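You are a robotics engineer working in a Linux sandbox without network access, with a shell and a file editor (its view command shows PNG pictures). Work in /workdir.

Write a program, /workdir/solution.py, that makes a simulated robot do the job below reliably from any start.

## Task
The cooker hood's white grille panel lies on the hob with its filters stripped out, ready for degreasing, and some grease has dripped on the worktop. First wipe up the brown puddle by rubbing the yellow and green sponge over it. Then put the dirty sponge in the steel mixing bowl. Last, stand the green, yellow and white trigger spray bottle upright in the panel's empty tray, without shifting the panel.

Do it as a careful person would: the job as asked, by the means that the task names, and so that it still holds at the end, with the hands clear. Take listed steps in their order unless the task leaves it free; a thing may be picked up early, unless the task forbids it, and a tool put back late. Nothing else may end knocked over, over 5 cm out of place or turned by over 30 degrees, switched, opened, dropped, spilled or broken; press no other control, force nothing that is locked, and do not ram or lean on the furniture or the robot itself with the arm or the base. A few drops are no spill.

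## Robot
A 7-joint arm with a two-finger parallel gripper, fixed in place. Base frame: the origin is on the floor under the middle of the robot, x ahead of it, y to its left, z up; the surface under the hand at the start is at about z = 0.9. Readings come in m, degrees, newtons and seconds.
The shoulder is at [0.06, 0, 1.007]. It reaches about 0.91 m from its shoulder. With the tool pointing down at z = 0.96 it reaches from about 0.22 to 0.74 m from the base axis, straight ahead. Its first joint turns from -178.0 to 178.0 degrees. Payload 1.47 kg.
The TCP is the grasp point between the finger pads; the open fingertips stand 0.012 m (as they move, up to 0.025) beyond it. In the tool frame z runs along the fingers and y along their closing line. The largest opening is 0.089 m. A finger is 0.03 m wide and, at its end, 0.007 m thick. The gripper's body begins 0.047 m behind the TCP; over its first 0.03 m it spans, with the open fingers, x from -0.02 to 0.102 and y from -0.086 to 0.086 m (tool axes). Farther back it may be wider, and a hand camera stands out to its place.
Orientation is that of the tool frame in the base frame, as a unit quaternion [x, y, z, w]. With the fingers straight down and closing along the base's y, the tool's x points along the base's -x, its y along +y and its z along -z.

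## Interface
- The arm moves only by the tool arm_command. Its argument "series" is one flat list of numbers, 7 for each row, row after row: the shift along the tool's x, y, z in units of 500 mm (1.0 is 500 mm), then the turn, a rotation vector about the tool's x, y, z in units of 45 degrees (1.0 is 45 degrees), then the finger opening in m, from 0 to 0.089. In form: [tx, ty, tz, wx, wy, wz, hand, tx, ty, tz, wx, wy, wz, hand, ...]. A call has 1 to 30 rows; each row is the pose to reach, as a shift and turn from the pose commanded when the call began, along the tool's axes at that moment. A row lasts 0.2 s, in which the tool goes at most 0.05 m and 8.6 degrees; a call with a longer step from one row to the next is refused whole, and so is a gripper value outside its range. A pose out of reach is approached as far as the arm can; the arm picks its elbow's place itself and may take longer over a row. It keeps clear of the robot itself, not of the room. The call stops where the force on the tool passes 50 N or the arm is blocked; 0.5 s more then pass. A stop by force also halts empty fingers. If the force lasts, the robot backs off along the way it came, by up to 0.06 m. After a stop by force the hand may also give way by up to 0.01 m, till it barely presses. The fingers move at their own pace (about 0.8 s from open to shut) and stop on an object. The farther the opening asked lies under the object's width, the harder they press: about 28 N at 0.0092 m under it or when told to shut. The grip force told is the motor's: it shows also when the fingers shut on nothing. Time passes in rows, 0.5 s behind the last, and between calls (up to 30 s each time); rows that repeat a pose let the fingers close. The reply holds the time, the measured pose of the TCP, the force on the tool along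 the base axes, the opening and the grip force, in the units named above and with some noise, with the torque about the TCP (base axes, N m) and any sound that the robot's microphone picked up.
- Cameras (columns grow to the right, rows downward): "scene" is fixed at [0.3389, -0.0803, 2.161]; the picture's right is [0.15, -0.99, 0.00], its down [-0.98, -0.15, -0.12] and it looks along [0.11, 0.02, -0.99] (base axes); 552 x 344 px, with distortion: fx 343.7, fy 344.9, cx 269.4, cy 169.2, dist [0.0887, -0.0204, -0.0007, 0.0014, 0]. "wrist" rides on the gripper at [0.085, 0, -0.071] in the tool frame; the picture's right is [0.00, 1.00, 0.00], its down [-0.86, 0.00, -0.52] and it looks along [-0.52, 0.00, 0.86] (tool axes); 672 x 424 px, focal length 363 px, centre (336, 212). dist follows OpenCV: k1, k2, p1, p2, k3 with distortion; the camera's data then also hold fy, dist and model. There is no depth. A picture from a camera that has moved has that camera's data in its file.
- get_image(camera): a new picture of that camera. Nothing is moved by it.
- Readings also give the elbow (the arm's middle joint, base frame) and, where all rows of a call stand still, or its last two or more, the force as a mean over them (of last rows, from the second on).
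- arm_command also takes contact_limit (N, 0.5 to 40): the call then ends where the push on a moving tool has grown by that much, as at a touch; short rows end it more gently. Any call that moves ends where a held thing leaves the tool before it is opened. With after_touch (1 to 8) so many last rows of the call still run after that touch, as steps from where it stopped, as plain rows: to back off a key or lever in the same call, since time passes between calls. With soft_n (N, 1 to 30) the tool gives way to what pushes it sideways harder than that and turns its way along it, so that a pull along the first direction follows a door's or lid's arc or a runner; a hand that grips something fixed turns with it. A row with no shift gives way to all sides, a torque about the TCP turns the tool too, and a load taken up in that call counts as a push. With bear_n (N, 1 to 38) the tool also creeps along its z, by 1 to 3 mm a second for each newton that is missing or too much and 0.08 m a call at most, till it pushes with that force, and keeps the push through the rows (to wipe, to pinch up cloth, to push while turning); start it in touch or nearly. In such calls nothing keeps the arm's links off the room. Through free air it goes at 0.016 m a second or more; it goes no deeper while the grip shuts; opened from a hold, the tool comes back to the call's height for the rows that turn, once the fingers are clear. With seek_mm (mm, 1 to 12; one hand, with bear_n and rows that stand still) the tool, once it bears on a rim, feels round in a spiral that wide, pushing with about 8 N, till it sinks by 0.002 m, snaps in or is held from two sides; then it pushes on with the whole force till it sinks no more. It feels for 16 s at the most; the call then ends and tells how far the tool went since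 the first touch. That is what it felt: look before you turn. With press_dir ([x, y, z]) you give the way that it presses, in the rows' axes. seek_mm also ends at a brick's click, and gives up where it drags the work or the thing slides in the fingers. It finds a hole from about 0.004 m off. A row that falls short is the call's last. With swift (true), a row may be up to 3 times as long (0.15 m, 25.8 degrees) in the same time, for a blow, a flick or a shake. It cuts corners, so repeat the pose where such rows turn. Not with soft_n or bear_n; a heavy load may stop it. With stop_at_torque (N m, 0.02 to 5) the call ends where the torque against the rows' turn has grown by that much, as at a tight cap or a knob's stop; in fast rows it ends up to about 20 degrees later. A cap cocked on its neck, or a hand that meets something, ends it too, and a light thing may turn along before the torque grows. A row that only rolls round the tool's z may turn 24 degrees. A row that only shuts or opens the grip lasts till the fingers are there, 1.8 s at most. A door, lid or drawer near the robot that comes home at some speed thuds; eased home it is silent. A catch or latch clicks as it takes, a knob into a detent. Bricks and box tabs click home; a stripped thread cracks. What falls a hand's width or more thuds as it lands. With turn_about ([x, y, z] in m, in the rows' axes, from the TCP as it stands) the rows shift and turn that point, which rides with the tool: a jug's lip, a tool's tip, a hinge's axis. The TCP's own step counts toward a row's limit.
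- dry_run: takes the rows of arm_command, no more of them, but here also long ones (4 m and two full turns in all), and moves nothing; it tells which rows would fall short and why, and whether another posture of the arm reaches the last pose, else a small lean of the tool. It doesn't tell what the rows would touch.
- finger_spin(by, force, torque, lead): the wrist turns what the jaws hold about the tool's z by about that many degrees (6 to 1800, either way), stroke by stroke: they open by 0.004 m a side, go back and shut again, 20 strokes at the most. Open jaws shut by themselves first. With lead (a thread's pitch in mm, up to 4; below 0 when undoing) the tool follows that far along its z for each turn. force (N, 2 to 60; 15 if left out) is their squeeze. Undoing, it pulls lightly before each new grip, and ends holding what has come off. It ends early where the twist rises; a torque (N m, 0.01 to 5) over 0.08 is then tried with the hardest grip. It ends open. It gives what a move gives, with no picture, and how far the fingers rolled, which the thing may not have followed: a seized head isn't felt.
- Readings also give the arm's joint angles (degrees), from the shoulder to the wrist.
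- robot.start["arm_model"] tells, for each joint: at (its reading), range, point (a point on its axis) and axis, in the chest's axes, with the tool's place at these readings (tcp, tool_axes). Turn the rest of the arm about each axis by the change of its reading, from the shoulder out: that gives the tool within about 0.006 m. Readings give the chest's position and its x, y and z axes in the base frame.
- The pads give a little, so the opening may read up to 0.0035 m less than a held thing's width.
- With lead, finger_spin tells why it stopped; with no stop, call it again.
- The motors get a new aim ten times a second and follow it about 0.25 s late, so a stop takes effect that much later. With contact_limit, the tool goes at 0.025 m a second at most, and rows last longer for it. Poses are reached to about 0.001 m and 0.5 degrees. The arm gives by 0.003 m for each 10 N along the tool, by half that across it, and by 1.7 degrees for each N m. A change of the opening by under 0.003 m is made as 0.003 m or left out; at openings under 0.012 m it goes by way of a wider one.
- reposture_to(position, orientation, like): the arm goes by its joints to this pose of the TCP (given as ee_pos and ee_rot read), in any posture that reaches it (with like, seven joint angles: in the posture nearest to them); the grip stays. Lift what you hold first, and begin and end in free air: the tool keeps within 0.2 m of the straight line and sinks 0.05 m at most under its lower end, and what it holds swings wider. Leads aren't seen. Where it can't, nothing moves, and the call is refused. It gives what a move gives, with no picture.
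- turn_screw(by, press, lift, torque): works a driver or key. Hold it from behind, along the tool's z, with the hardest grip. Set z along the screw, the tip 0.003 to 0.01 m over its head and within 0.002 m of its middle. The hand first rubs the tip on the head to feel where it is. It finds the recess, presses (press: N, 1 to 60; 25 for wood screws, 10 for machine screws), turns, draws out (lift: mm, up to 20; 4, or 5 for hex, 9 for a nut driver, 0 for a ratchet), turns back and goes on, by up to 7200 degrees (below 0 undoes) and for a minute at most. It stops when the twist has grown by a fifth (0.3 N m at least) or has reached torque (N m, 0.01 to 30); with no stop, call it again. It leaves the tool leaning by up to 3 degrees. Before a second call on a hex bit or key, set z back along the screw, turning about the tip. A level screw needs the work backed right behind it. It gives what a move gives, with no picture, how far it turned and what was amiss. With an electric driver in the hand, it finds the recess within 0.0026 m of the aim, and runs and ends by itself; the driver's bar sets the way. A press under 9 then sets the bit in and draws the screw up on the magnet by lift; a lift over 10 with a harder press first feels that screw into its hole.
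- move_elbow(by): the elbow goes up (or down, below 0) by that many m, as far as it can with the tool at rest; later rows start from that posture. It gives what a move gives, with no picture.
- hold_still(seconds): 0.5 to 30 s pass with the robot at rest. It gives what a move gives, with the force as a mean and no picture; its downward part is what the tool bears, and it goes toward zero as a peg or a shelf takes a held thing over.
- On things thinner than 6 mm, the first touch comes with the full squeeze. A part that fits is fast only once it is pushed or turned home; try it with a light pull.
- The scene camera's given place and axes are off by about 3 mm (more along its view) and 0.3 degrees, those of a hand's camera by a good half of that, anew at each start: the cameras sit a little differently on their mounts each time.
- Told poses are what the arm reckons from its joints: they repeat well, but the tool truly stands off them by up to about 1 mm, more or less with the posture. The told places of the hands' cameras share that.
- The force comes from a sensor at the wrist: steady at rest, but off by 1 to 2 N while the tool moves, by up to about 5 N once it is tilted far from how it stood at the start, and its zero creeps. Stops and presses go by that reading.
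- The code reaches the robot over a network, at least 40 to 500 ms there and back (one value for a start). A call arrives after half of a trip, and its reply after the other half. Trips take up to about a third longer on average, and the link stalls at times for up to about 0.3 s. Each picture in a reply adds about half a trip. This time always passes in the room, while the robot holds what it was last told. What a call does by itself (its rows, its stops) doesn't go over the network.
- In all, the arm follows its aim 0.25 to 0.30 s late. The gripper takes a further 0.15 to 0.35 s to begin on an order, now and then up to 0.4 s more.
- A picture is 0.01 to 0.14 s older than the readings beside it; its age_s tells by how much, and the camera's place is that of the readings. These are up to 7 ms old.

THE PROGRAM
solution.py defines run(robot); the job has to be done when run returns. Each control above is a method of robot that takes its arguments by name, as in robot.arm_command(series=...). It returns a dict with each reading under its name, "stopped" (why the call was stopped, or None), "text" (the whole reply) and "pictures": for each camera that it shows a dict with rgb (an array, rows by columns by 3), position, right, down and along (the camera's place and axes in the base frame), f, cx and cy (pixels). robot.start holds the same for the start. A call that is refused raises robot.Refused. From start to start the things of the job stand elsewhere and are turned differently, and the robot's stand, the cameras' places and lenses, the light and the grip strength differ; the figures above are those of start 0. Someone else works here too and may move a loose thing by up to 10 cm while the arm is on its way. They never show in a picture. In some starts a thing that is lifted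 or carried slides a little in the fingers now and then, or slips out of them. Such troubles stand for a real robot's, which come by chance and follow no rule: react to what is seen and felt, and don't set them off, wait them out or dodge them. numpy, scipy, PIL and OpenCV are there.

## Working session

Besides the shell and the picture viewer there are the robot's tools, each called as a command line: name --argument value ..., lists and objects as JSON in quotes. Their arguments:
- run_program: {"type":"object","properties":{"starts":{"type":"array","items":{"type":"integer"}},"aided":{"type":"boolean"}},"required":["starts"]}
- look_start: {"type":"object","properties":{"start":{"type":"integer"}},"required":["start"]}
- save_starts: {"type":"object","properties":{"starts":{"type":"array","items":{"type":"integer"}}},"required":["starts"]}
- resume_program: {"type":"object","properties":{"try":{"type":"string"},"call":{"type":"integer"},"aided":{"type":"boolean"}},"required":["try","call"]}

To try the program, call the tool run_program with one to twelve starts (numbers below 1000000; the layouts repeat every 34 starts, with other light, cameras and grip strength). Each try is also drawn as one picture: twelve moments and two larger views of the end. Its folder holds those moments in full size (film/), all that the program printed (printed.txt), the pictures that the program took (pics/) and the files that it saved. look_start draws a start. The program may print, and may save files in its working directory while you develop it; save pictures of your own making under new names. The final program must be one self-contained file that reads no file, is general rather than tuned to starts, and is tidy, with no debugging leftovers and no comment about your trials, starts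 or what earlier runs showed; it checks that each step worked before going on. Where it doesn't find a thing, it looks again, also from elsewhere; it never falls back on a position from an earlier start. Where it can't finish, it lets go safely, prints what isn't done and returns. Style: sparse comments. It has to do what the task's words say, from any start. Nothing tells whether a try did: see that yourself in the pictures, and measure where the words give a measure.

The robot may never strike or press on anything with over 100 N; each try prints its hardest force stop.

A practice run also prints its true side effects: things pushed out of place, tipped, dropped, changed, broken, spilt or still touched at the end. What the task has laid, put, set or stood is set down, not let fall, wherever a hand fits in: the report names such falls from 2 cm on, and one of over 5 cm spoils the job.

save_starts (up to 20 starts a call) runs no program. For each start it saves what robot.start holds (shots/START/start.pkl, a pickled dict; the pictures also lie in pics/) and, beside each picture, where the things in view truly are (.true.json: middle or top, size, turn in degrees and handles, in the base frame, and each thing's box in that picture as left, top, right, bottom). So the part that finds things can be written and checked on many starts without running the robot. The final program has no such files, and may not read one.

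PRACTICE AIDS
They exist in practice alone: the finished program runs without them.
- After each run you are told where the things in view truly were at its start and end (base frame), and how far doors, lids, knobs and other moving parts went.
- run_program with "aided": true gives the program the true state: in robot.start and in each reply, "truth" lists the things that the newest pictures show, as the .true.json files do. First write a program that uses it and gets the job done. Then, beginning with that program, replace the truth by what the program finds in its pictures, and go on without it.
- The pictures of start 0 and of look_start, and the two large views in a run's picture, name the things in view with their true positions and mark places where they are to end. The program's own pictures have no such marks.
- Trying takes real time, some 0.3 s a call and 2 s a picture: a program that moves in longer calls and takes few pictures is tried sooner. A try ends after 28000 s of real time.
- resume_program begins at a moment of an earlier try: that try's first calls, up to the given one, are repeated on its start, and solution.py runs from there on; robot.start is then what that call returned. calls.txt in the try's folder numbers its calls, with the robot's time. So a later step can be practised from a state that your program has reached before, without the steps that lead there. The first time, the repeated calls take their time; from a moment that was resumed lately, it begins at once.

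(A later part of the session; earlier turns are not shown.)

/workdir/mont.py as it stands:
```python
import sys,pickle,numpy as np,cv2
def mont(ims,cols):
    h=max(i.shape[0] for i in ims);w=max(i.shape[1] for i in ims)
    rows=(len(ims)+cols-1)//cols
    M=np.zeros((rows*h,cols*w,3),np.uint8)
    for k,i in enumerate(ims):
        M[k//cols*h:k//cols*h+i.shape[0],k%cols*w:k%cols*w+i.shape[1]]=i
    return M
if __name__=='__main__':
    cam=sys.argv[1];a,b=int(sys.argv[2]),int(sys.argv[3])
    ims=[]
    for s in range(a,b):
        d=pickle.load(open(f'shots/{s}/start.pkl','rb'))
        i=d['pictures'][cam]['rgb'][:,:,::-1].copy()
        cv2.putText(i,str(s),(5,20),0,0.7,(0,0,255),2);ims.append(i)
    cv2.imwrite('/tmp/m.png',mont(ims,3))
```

View /tmp/m1.png

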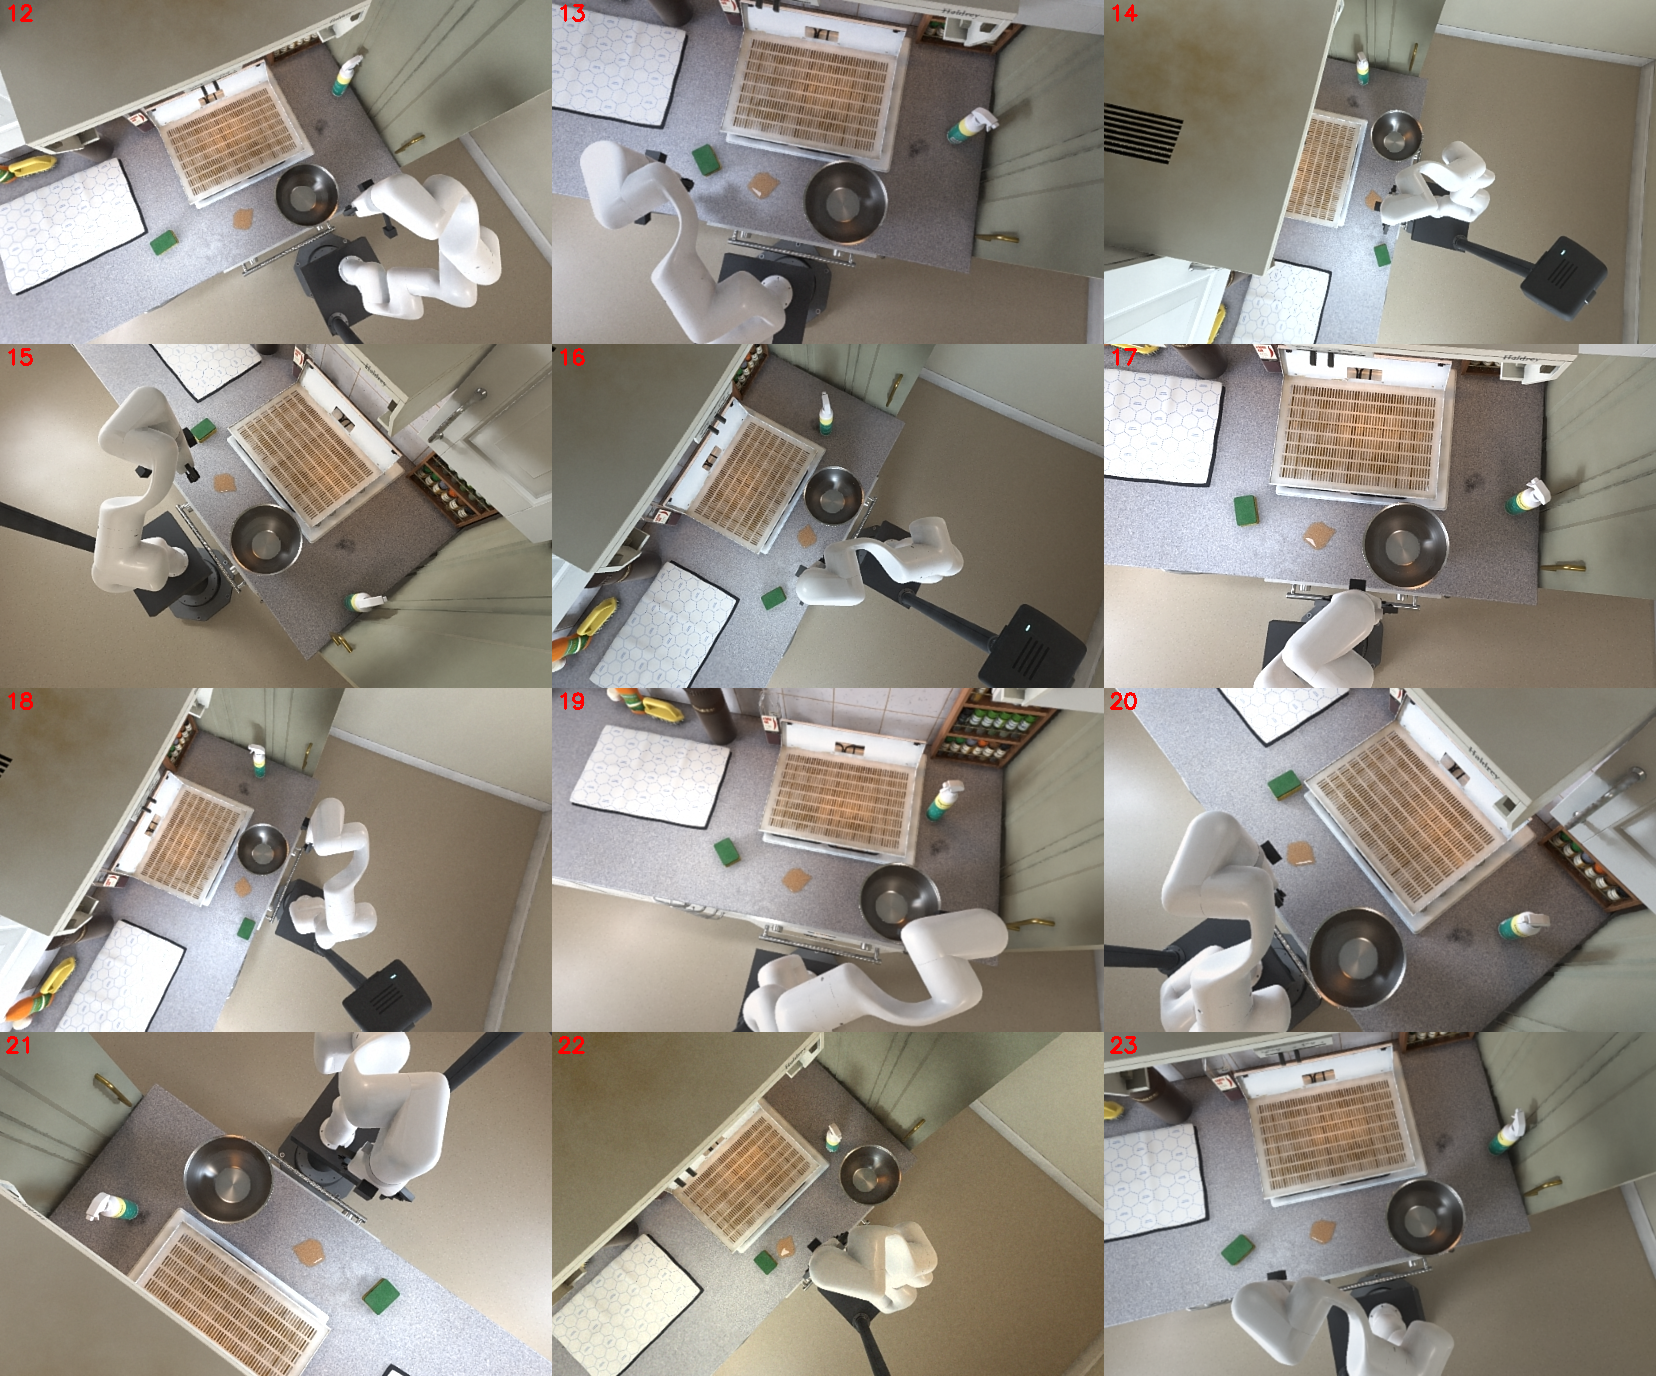

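View /tmp/m2.png

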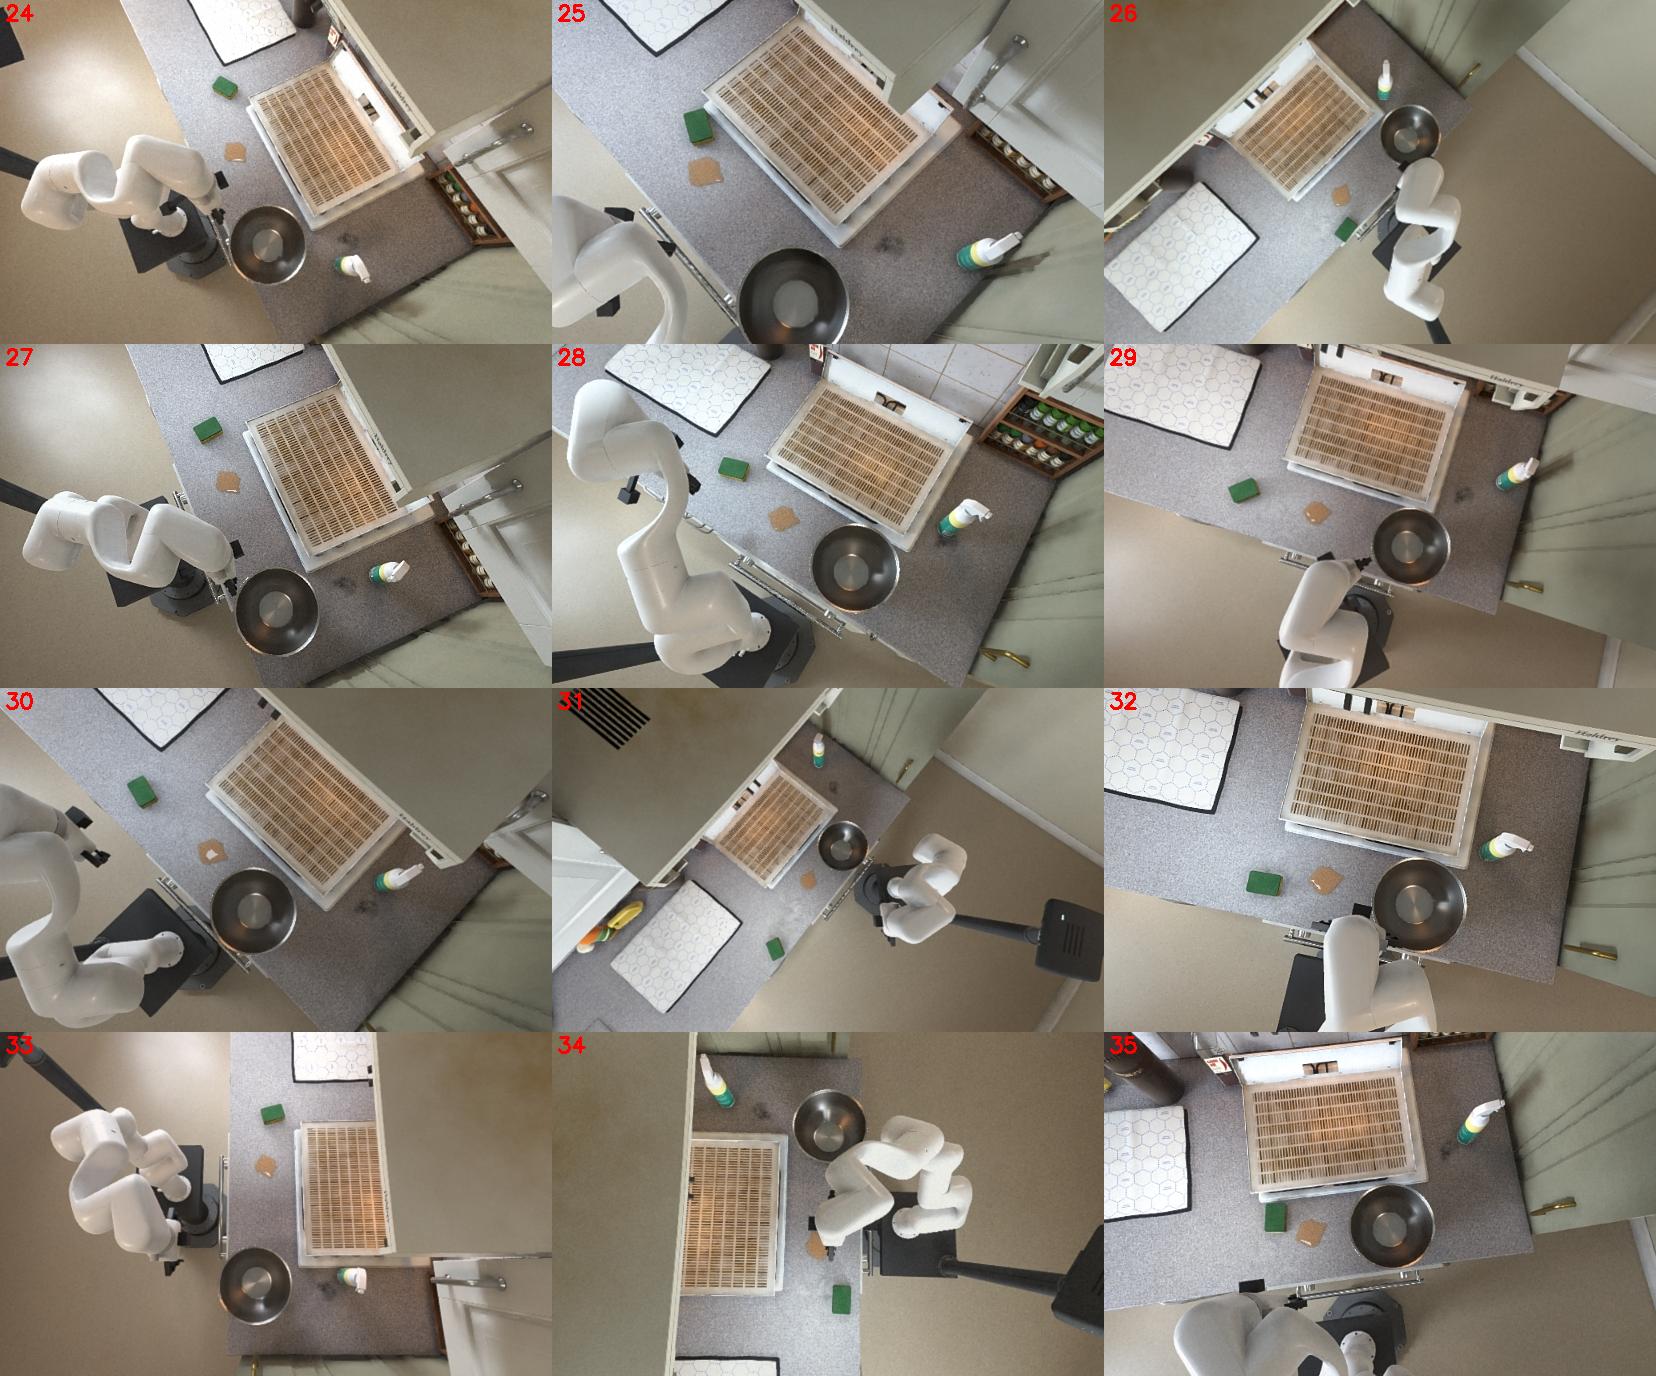

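```bash
cd /workdir; python3 mont.py wrist 1 10
```

```text
(no output)
```

View /tmp/m.png

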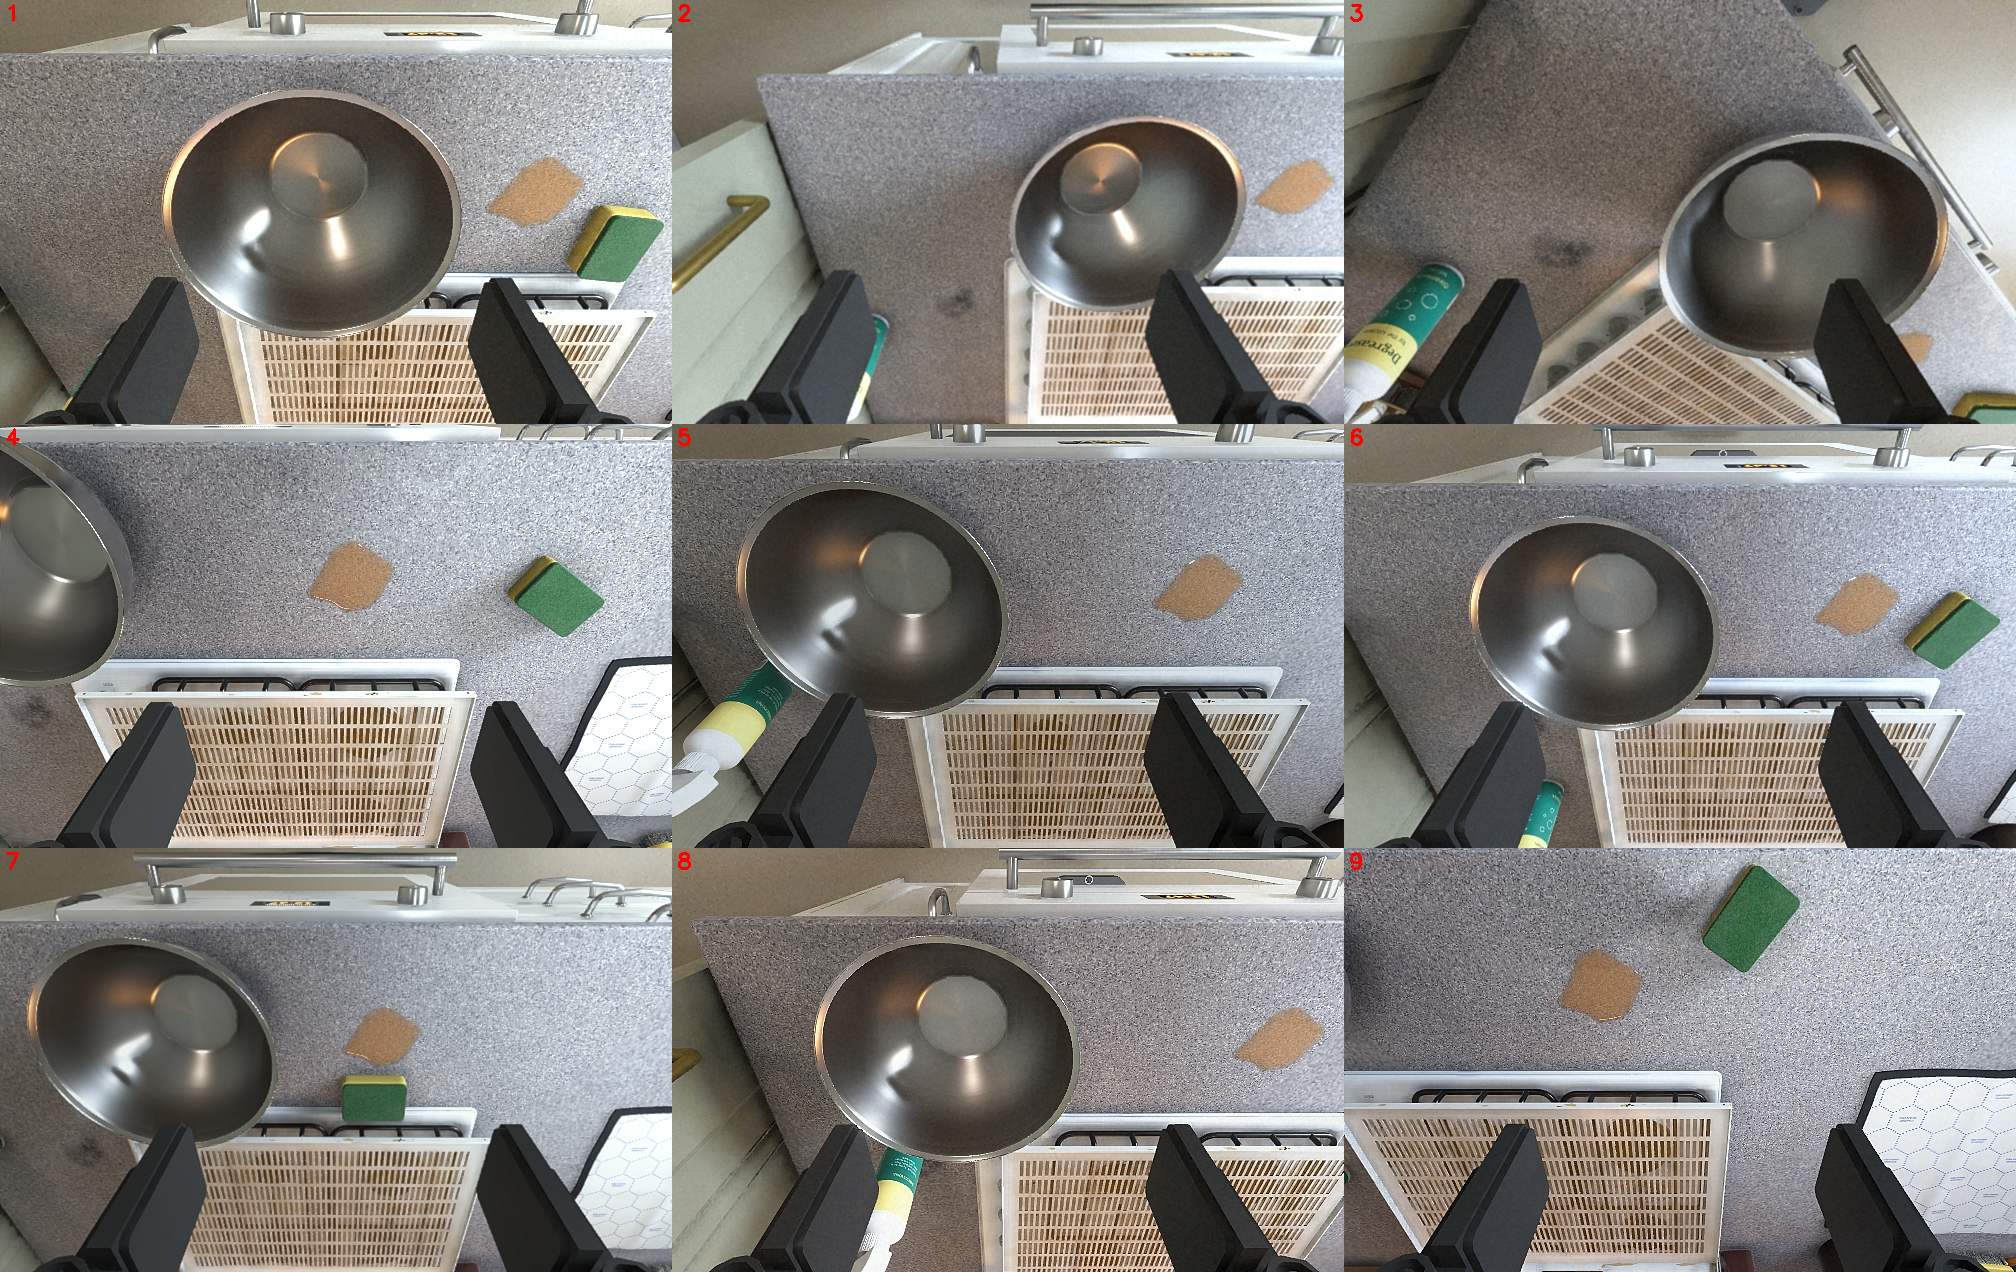

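```bash
cd /workdir; python3 - <<'E'
import json,glob
names={}
for f in glob.glob('shots/*/pics/*.true.json'):
    for t in json.load(open(f))['things']:
        names.setdefault(t['name'],(f,t))
for k,v in names.items(): print(v)
E
cat > lib0.py <<'E'
import numpy as np, cv2, pickle
from scipy.spatial.transform import Rotation as Rot, Slerp
def frame(z, x_hint):
    z=np.array(z,float);z/=np.linalg.norm(z)
    x=np.array(x_hint,float);x-=z*(x@z);x/=np.linalg.norm(x)
    return np.column_stack([x,np.cross(z,x),z])
class A:
    def __init__(s,robot):
        s.r=robot;s.last=robot.start;s.w=0.089
    def pose(s):
        return np.array(s.last['ee_pos']),Rot.from_quat(s.last['ee_rot']).as_matrix()
    def rows(s,p,R,w,step=0.04,ang=7):
        p0,R0=s.pose()
        d=R0.T@(np.array(p)-p0);rv=Rot.from_matrix(R0.T@R).as_rotvec()
        n=int(max(1,np.ceil(np.linalg.norm(d)/step),np.ceil(np.degrees(np.linalg.norm(rv))/ang)))
        return [list(d*k/n/0.5)+list(np.degrees(rv)*k/n/45)+[w] for k in range(1,n+1)]
    def move(s,p,R=None,w=None,step=0.04,ang=7,**kw):
        if R is None:R=s.pose()[1]
        if w is not None:s.w=w
        while True:
            rows=s.rows(p,R,s.w,step,ang)
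            s.last=s.r.arm_command(series=[float(v) for r in rows[:30] for v in r],**kw)
            print(s.last['text'].replace('\n',' | '),'STOP',s.last['stopped'],list(s.last.get('pictures',{})))
            if len(rows)<=30 or s.last['stopped']:return s.last
    def pic(s,c):
        r=s.r.get_image(camera=c);return r['pictures'][c]
E
cat > solution.py <<'E'
import numpy as np, cv2, pickle
from scipy.spatial.transform import Rotation as Rot
E
cat lib0.py >> solution.py
cat >> solution.py <<'E'
def run(robot):
    a=A(robot)
    T={t['name']:t for t in robot.start['truth']}
    print(robot.start['truth'])
    b=np.array(T['degreaser spray bottle']['centre'])
    u=b-np.array([0.06,0,0]);u[2]=0;u/=np.linalg.norm(u)
    def tl(t):
        t=np.radians(t);return frame(u*np.cos(t)+np.array([0,0,-np.sin(t)]),u*np.sin(t)+np.array([0,0,np.cos(t)]))
    R=tl(45)
    p=b-u*0.3;p[2]=1.25
    rows=a.rows(p,R,0.089,step=1,ang=100)
    print(robot.dry_run(series=[float(v) for r in rows for v in r]))
    r=robot.reposture_to(position=list(map(float,p)),orientation=list(map(float,Rot.from_matrix(R).as_quat())))
    a.last=r;print(r['text'])
    g=robot.get_image(camera='wrist');print(g.keys(),g['text'])
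    a.pic('scene')
    p=b-u*0.22;p[2]=1.12
    a.move(p,tl(10))
    a.pic('wrist');a.pic('scene')
    p=b-u*0.12;p[2]=1.08
    a.move(p,tl(5))
    a.pic('wrist');a.pic('scene')
    p=b-u*0.25;p[2]=1.2
    a.move(p,tl(5))
    u=np.array([1.,0,0])
    a.move([0.5,0,1.15],tl(10))
    a.pic('wrist');a.pic('scene')
E
```

```text
('shots/3/pics/000_wrist.true.json', {'name': 'sponge', 'centre': [0.801, 0.244, 0.916], 'corners': [[0.829, 0.198, 0.903], [0.833, 0.288, 0.903], [0.773, 0.29, 0.903], [0.769, 0.201, 0.917]], 'top_z': 0.932, 'box': [607, 392, 672, 424]})
('shots/3/pics/000_wrist.true.json', {'name': 'steel mixing bowl', 'centre': [0.383, -0.194, 0.962], 'size': [0.26, 0.256, 0.125], 'yaw': -143.0, 'tilt': 0, 'foot_top_z': [0.9, 1.025], 'box': [314, 131, 605, 360]})
('shots/3/pics/000_wrist.true.json', {'name': 'degreaser spray bottle', 'centre': [0.503, -0.625, 1.019], 'size': [0.076, 0.057, 0.239], 'yaw': -89.0, 'tilt': 0, 'foot_top_z': [0.9, 1.139], 'box': [0, 262, 120, 424]})
('shots/3/pics/000_wrist.true.json', {'name': 'grille panel tray', 'top': [0.82, -0.254, 0.947], 'size': [0.536, 0.372], 'yaw': -135.0})
('shots/3/pics/000_wrist.true.json', {'name': 'spray trigger', 'centre': [0.502, -0.601, 1.105], 'moves': 'turns', 'axis': [-1.0, -0.02, 0.0], 'pivot': [0.502, -0.609, 1.122], 'now': -0.0, 'shut_open': [0.0, 20.0], 'box': [2, 407, 34, 424]})
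('shots/3/pics/000_wrist.true.json', {'name': 'front left knob', 'centre': [0.533, -0.337, 0.92], 'handles': [[0.533, -0.337, 0.928]], 'moves': 'turns', 'axis': [0.0, 0.0, 1.0], 'pivot': [0.533, -0.337, 0.911], 'now': 0.0, 'shut_open': [0.0, 170.0], 'box': [298, 288, 322, 316]})
('shots/3/pics/000_wrist.true.json', {'name': 'kitchen door', 'centre': [0.325, -0.674, 0.988], 'handles': [[0.055, -0.49, 1.075], [0.141, -0.404, 1.075]], 'moves': 'turns', 'axis': [0.0, 0.0, -1.0], 'pivot': [0.582, -0.961, 0.0], 'now': 90.0, 'shut_open': [0.0, 90.0], 'box': [0, 0, 141, 226]})
('shots/13/pics/000_wrist.true.json', {'name': 'oven mode dial', 'centre': [0.247, 0.142, 0.806], 'handles': [[0.244, 0.142, 0.806]], 'moves': 'turns', 'axis': [1.0, 0.0, 0.0], 'pivot': [0.258, 0.142, 0.806], 'now': 0.0, 'shut_open': [0.0, 270.0]})
('shots/19/pics/000_wrist.true.json', {'name': 'oven temperature dial', 'centre': [0.247, -0.198, 0.806], 'handles': [[0.244, -0.198, 0.806]], 'moves': 'turns', 'axis': [1.0, 0.0, 0.0], 'pivot': [0.258, -0.198, 0.806], 'now': 0.0, 'shut_open': [0.0, 260.0], 'box': [384, 48, 416, 69]})
('shots/22/pics/000_wrist.true.json', {'name': 'fan speed slider', 'centre': [0.621, 0.05, 1.627], 'handles': [[0.618, 0.05, 1.625]], 'moves': 'slides', 'axis': [0.0, -1.0, 0.0], 'now': 0.0, 'shut_open': [0.0, 0.045]})
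('shots/22/pics/000_wrist.true.json', {'name': 'hood light switch', 'centre': [0.621, 0.076, 1.627], 'handles': [[0.618, 0.076, 1.625]], 'moves': 'slides', 'axis': [0.0, -1.0, 0.0], 'now': 0.02, 'shut_open': [0.0, 0.02]})
```

run_program --starts '[0]' --aided true

```text
start 0: the program ran to its end; ended at 14 s after 14 calls; force stops 0; side effects: sponge was laid on the spill, not wiped over it; picture: runs/003_start0/film.png
truly, at the start (base frame, m): sponge middle [0.338, 0.284, 0.916]; steel mixing bowl middle [0.391, -0.308, 0.962], turned -108.0 degrees; degreaser spray bottle middle [0.786, -0.45, 1.019], turned 101.0 degrees; grille panel tray top [0.76, 0.0, 0.947], turned -90.0 degrees
truly, at the end (base frame, m): sponge middle [0.338, 0.284, 0.916]; steel mixing bowl middle [0.392, -0.307, 0.962], turned -108.0 degrees; degreaser spray bottle middle [0.786, -0.45, 1.019], turned 101.0 degrees; grille panel tray top [0.76, 0.0, 0.947], turned -90.0 degrees; small burner cap middle [0.685, -0.078, 0.924], turned -90.0 degrees; large burner cap middle [0.685, 0.135, 0.924], turned -90.0 degrees; hood grille panel middle [0.782, 0.0, 0.998], turned -90.0 degrees; front left knob middle [0.615, -0.262, 0.92], turned to 0.0 degrees (shut 0.0, open 170.0); right pan support middle [0.798, -0.083, 0.925], turned -90.0 degrees; left pan support middle [0.8, 0.134, 0.925], turned -90.0 degrees; front right knob middle [0.693, -0.262, 0.92], turned to 0.0 degrees (shut 0.0, open 170.0); back left knob middle [0.771, -0.262, 0.92], turned to 0.0 degrees (shut 0.0, open 170.0); oven mode dial middle [0.247, 0.142, 0.806], turned to 0.0 degrees (shut 0.0, open 270.0)
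truly, parts that move: front left knob turns from 0 (shut) to 170 (open) degrees: 0 at the start, 0 to 0 on the way, 0 at the end; front right knob turns from 0 (shut) to 170 (open) degrees: 0 at the start, 0 to 0 on the way, 0 at the end; back left knob turns from 0 (shut) to 170 (open) degrees: 0 at the start, 0 to 0 on the way, 0 at the end; back right knob turns from 0 (shut) to 170 (open) degrees: 0 at the start, 0 to 0 on the way, 0 at the end; kitchen door turns from 0 (shut) to 90 (open) degrees: 90 at the start, 90 to 90 on the way, 90 at the end; spray trigger turns from 0 (shut) to 20 (open) degrees: -0 at the start, -0 to -0 on the way, -0 at the end; left slide bolt slides from 0 (shut) to 12 (open) mm: 0 at the start, 0 to 0 on the way, 0 at the end; oven mode dial turns from 0 (shut) to 270 (open) degrees: 0 at the start, 0 to 0 on the way, 0 at the end
, 'yaw': 101.0, 'tilt': 0, 'foot_top_z': [0.9, 1.139]}, {'name': 'grille panel tray', 'top': [0.76, 0.0, 0.947], 'size': [0.536, 0.372], 'yaw': -90.0}], 'pictures': {}}
time_s: 3.6
ee_pos: [0.5312, -0.2918, 1.2494]
ee_rot: [0.888, -0.255, 0.369, 0.105]
contact_force: [0.0, -0.1, -0.2]
moment: [0.03, -0.04, 0.02]
gripper_width: 0.0888
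gripper_force: 0.1
joint angles: [-55.7, -14.9, 20.4, 105.6, 9.4, 43.4, -5.9]
elbow: [0.059, 0.033, 1.3031]
chest position: [0.0, 0.0, 1.0072]
chest axes: [[1.0, -0.0001, 0.0], [0.0001, 1.0, 0.0], [0.0, 0.0, 1.0]]
dict_keys(['stopped', 'text', 'taken', 'truth', 'pictures']) taken
time_s: 6.7 | ee_pos: [0.5978, -0.3348, 1.1196] | ee_rot: [0.739, -0.207, 0.617, 0.176] | contact_force: [0.1, 0.0, -0.1] | moment: [0.03, -0.06, 0.03] | gripper_width: 0.0888 | gripper_force: 0.0 | joint angles: [7.9, 10.1, -44.7, 130.2, -9.4, -38.2, 13.4] | elbow: [0.153, -0.024, 1.2889] | joints allow a turn about the tool's z of: [170.0, -340.0] | chest position: [0.0, 0.0, 1.0072] | chest axes: [[1.0, 0.0, 0.0], [0.0, 1.0, 0.0], [0.0, 0.0, 1.0]] STOP None []
time_s: 9.0 | ee_pos: [0.6847, -0.3868, 1.0809] | ee_rot: [0.709, -0.202, 0.65, 0.184] | contact_force: [0.0, 0.0, -0.1] | moment: [0.02, -0.07, 0.03] | gripper_width: 0.0888 | gripper_force: 0.0 | joint angles: [-5.6, 36.3, -37.4, 106.5, -9.9, -44.4, 27.8] | elbow: [0.2631, -0.0522, 1.2187] | joints allow a turn about the tool's z of: [330.0, -330.0] | chest position: [0.0, 0.0, 1.0072] | chest axes: [[1.0, 0.0, 0.0], [0.0, 1.0, 0.0], [0.0, 0.0, 1.0]] STOP None []
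time_s: 11.0 | ee_pos: [0.5729, -0.3172, 1.1998] | ee_rot: [0.709, -0.202, 0.65, 0.184] | contact_force: [-0.2, -0.3, 0.0] | moment: [0.03, -0.05, 0.1] | gripper_width: 0.0888 | gripper_force: 0.1 | joint angles: [14.3, -4.4, -43.4, 132.3, 5.2, -34.4, -7.0] | elbow: [0.0841, -0.0309, 1.3021] | joints allow a turn about the tool's z of: [340.0, -170.0] | chest position: [-0.0001, 0.0, 1.0072] | chest axes: [[1.0, 0.0, 0.0], [0.0, 1.0, 0.0], [0.0, 0.0, 1.0]] STOP None []
time_s: 13.5 | ee_pos: [0.5013, 0.0003, 1.1492] | ee_rot: [0.765, -0.001, 0.644, 0.002] | contact_force: [0.0, -0.4, 0.0] | moment: [0.0, -0.04, 0.09] | gripper_width: 0.0888 | gripper_force: 0.0 | joint angles: [18.1, -35.6, -6.9, 164.0, 25.7, -32.1, -24.1] | elbow: [-0.0601, -0.0459, 1.276] | joints allow a turn about the tool's z of: [280.0, -280.0] | chest position: [0.0, 0.0, 1.0072] | chest axes: [[1.0, 0.0, 0.0], [0.0, 1.0, 0.0], [0.0, 0.0, 1.0]] STOP None []
```

```bash
cd /workdir; ls -R runs/003_start0 | head -60; cat runs/003_start0/calls.txt; head -c 1500 runs/003_start0/printed.txt; cat > mm.py <<'E'
import sys,cv2
from mont import mont
cols=int(sys.argv[1])
ims=[]
for f in sys.argv[2:]:
    i=cv2.imread(f);cv2.putText(i,f.split('/')[-1][:-4],(5,15),0,0.5,(0,0,255),1);ims.append(i)
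cv2.imwrite('/tmp/m.png',mont(ims,cols))
E
python3 mm.py 2 runs/003_start0/pics/*wrist.png
```

```text
runs/003_start0:
calls.txt
film
film.png
pics
printed.txt
solution.py

runs/003_start0/film:
00_0s.png
01_0s.png
02_4s.png
03_4s.png
04_7s.png
05_7s.png
06_9s.png
07_9s.png
08_14s.png
09_14s.png
10_14s.png
11_14s.png

runs/003_start0/pics:
000_scene.json
000_scene.png
000_wrist.json
000_wrist.png
003_wrist.json
003_wrist.png
004_scene.json
004_scene.png
006_wrist.json
006_wrist.png
007_scene.json
007_scene.png
009_wrist.json
009_wrist.png
010_scene.json
010_scene.png
013_wrist.json
013_wrist.png
014_scene.json
014_scene.png
1 0.1 s dry_run
2 3.6 s reposture_to
3 3.7 s get_image
4 3.8 s get_image
5 6.7 s arm_command
6 6.8 s get_image
7 6.9 s get_image
8 9.0 s arm_command
9 9.1 s get_image
10 9.2 s get_image
11 11.0 s arm_command
12 13.5 s arm_command
13 13.6 s get_image
14 13.8 s get_image
[{'name': 'sponge', 'centre': [0.338, 0.284, 0.916], 'corners': [[0.369, 0.328, 0.917], [0.309, 0.33, 0.903], [0.307, 0.24, 0.903], [0.367, 0.238, 0.903]], 'top_z': 0.932}, {'name': 'steel mixing bowl', 'centre': [0.391, -0.308, 0.962], 'size': [0.26, 0.256, 0.125], 'yaw': -108.0, 'tilt': 0, 'foot_top_z': [0.9, 1.025]}, {'name': 'degreaser spray bottle', 'centre': [0.786, -0.45, 1.019], 'size': [0.076, 0.057, 0.239], 'yaw': 101.0, 'tilt': 0, 'foot_top_z': [0.9, 1.139]}, {'name': 'grille panel tray', 'top': [0.76, 0.0, 0.947], 'size': [0.536, 0.372], 'yaw': -90.0}]
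{'stopped': None, 'text': "would fall short: row 1, 2 (row 1: the arm would meet the robot's body; short by 0.086 m and 34.0 degrees; another posture of the arm reaches the last pose)", 'would fall short': "row 1, 2 (row 1: the arm would meet the robot's body; short by 0.086 m and 34.0 degrees; another posture of the arm reaches the last pose)", 'truth': [{'name': 'sponge', 'centre': [0.338, 0.284, 0.916], 'corners': [[0.369, 0.328, 0.917], [0.309, 0.33, 0.903], [0.307, 0.24, 0.903], [0.367, 0.238, 0.903]], 'top_z': 0.932}, {'name': 'steel mixing bowl', 'centre': [0.391, -0.308, 0.962], 'size': [0.26, 0.256, 0.125], 'yaw': -108.0, 'tilt': 0, 'foot_top_z': [0.9, 1.025]}, {'name': 'degreaser spray bottle', 'centre': [0.786, -0.45, 1.019], 'size': [0.076, 0.057, 0.239], 'yaw': 101.0, 'tilt': 0, 'foot_top_z': [0.9, 1.139]}, {'name': 'grille panel tray', 'top': [0.76, 0.0, 0.947], 'size': [0.536, 0.372], 'yaw': -90.0}], 
```

View /tmp/m.png

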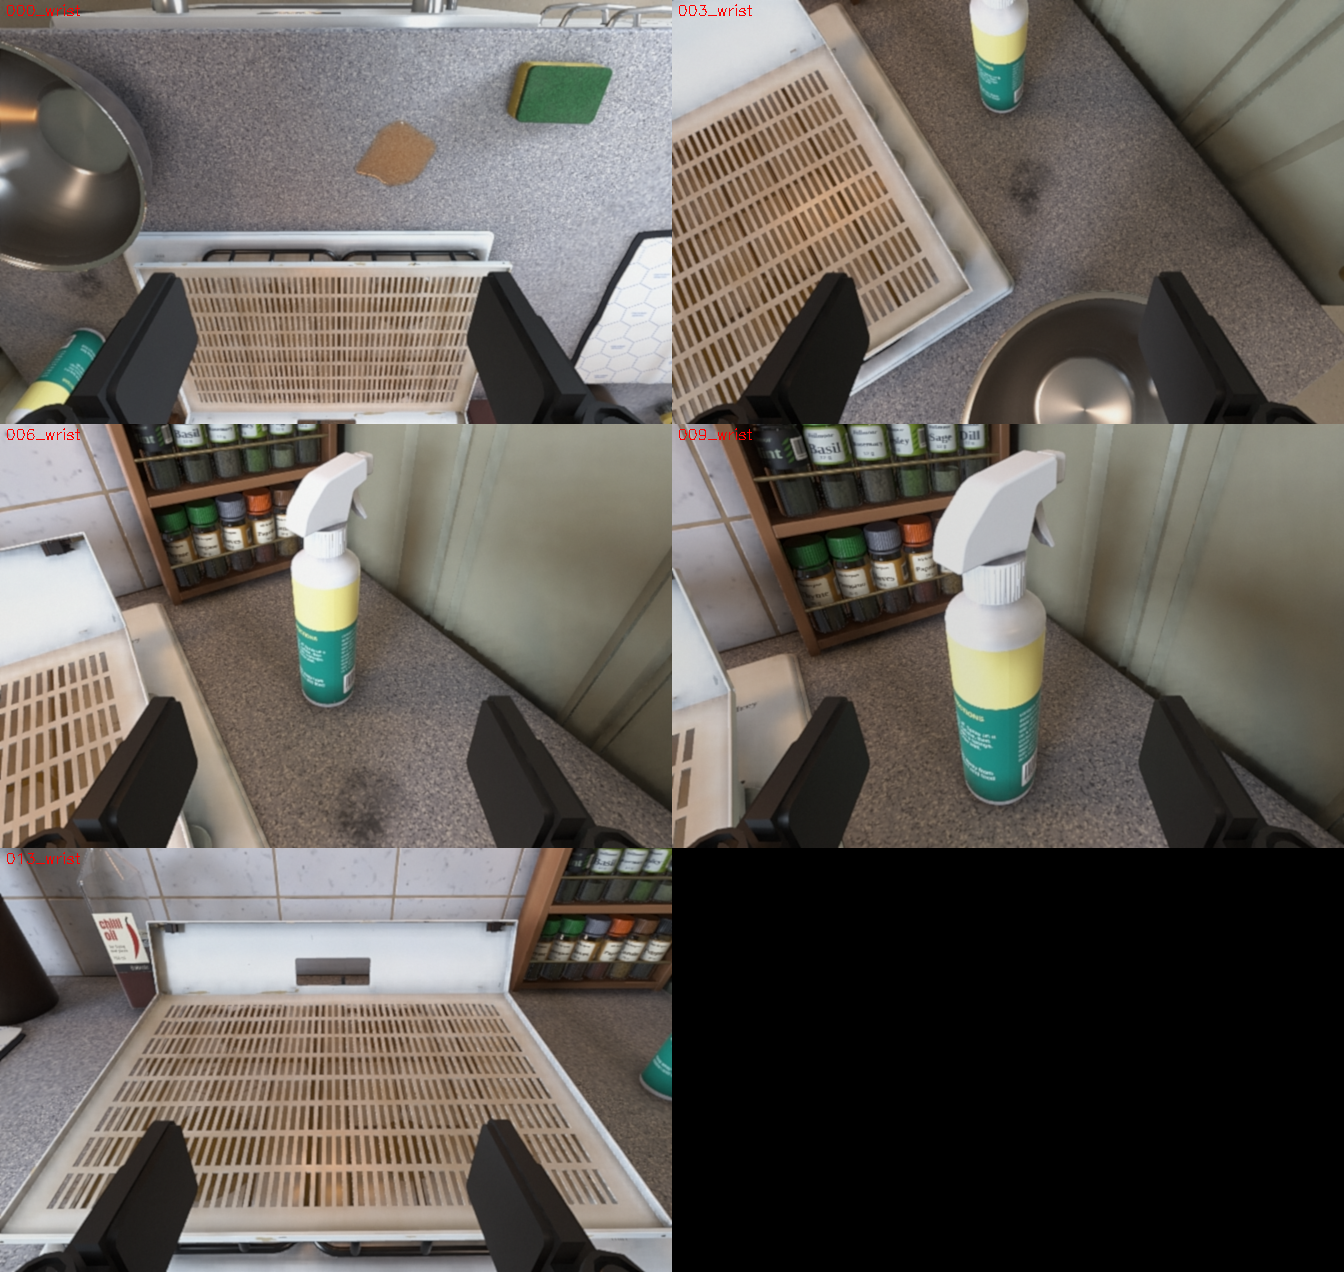

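View /workdir/runs/003_start0/film.png

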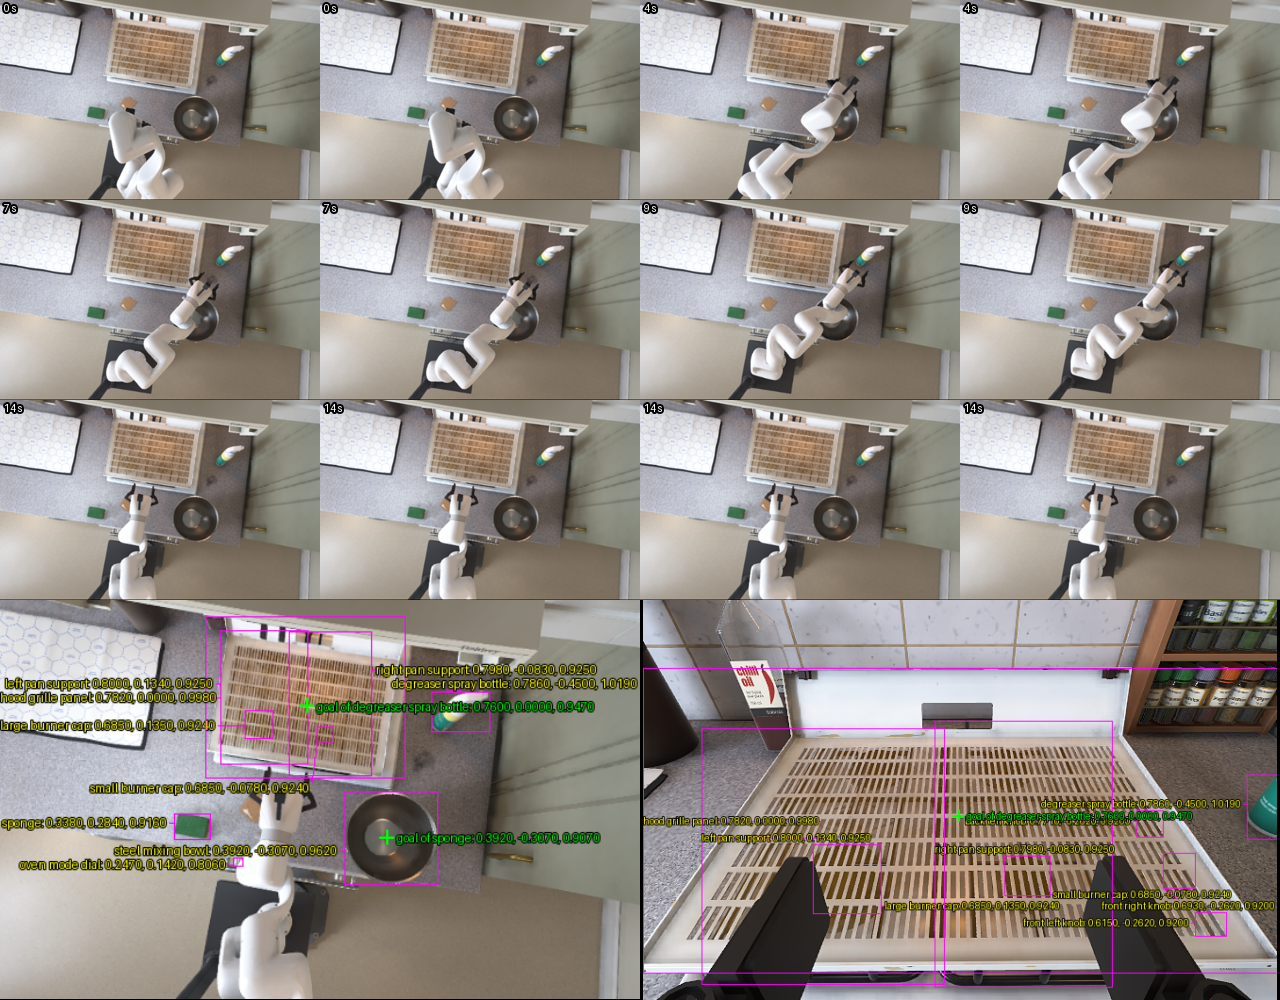

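```bash
cd /workdir; cat > vis.py <<'E'
import numpy as np, cv2, json, pickle
def load(png):
    c=json.load(open(png[:-4]+'.json'));c['rgb']=cv2.imread(png)[:,:,::-1].copy()
    for k in('position','right','down','along'):c[k]=np.array(c[k])
    return c
def project(c,P):
    d=np.asarray(P,float)-c['position']
    z=d@c['along'];z=np.where(z>1e-3,z,np.nan)
    x=d@c['right']/z;y=d@c['down']/z
    if 'dist' in c:
        k1,k2,p1,p2,k3=c['dist'];r=x*x+y*y;g=1+r*(k1+r*(k2+r*k3))
        x,y=x*g+2*p1*x*y+p2*(r+2*x*x),y*g+p1*(r+2*y*y)+2*p2*x*y
    return np.stack([c['cx']+c['f']*x,c['cy']+c.get('fy',c['f'])*y],-1)
def warp(c,o,ex,ey,nx,ny):
    P=np.array(o)+np.arange(nx)[None,:,None]*np.array(ex)+np.arange(ny)[:,None,None]*np.array(ey)
    uv=np.nan_to_num(project(c,P),nan=-99).astype(np.float32)
    return cv2.remap(c['rgb'],uv[...,0]-.5,uv[...,1]-.5,cv2.INTER_LINEAR)
def truth(s):
    t={}
    for c in('scene','wrist'):
        for x in json.load(open(f'/workdir/shots/{s}/pics/000_{c}.true.json'))['things']:t[x['name']]=x
    return t
def start(s):return pickle.load(open(f'/workdir/shots/{s}/start.pkl','rb'))
E
python3 - <<'E'
from vis import *
ims=[]
for z in(0.9,):
  acc=[]
  for s in range(40):
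    t=truth(s)['grille panel tray'];a=np.radians(t['yaw']+90)
    f=np.array([np.cos(a),np.sin(a),0]);l=np.array([-f[1],f[0],0]);o=np.array(t['top']);o[2]=z
    w=warp(start(s)['pictures']['scene'],o+f*0.4+l*0.8,-l*0.002,-f*0.002,800,550).astype(float)
    w[w.sum(2)==0]=np.nan;acc.append(w)
  m=np.nan_to_num(np.nanmedian(acc,0)).astype(np.uint8)[:,:,::-1].copy()
  for k in range(0,800,50):cv2.line(m,(k,0),(k,8),(0,0,255));cv2.putText(m,'%.1f'%(0.8-k*.002),(k,18),0,.35,(0,0,255))
  for k in range(0,550,50):cv2.line(m,(0,k),(8,k),(0,0,255));cv2.putText(m,'%.1f'%(0.4-k*.002),(8,k+4),0,.35,(0,0,255))
  ims.append(m)
# bottle side view
c=load('runs/003_start0/pics/009_wrist.png')
b=np.array([0.786,-0.45,0]);a=np.radians(101);b+=0.0095*np.array([np.cos(a),np.sin(a),0])
u=b-c['position'];u[2]=0;u/=np.linalg.norm(u);r=np.array([u[1],-u[0],0])
w=warp(c,b-r*0.07+[0,0,1.16],r*0.0005,[0,0,-0.0005],280,550)[:,:,::-1].copy()
for k in range(0,550,20):cv2.line(w,(0,k),(90,k),(0,0,255));cv2.putText(w,'%.2f'%(1.16-k*.0005),(8,k-2),0,.35,(0,255,255))
for k in range(0,280,20):cv2.line(w,(k,400),(k,410),(0,0,255))
cv2.imwrite('/tmp/m.png',cv2.resize(np.hstack(ims+[w]),None,fx=1.5,fy=1.5))
E
```

```text
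(no output)
```

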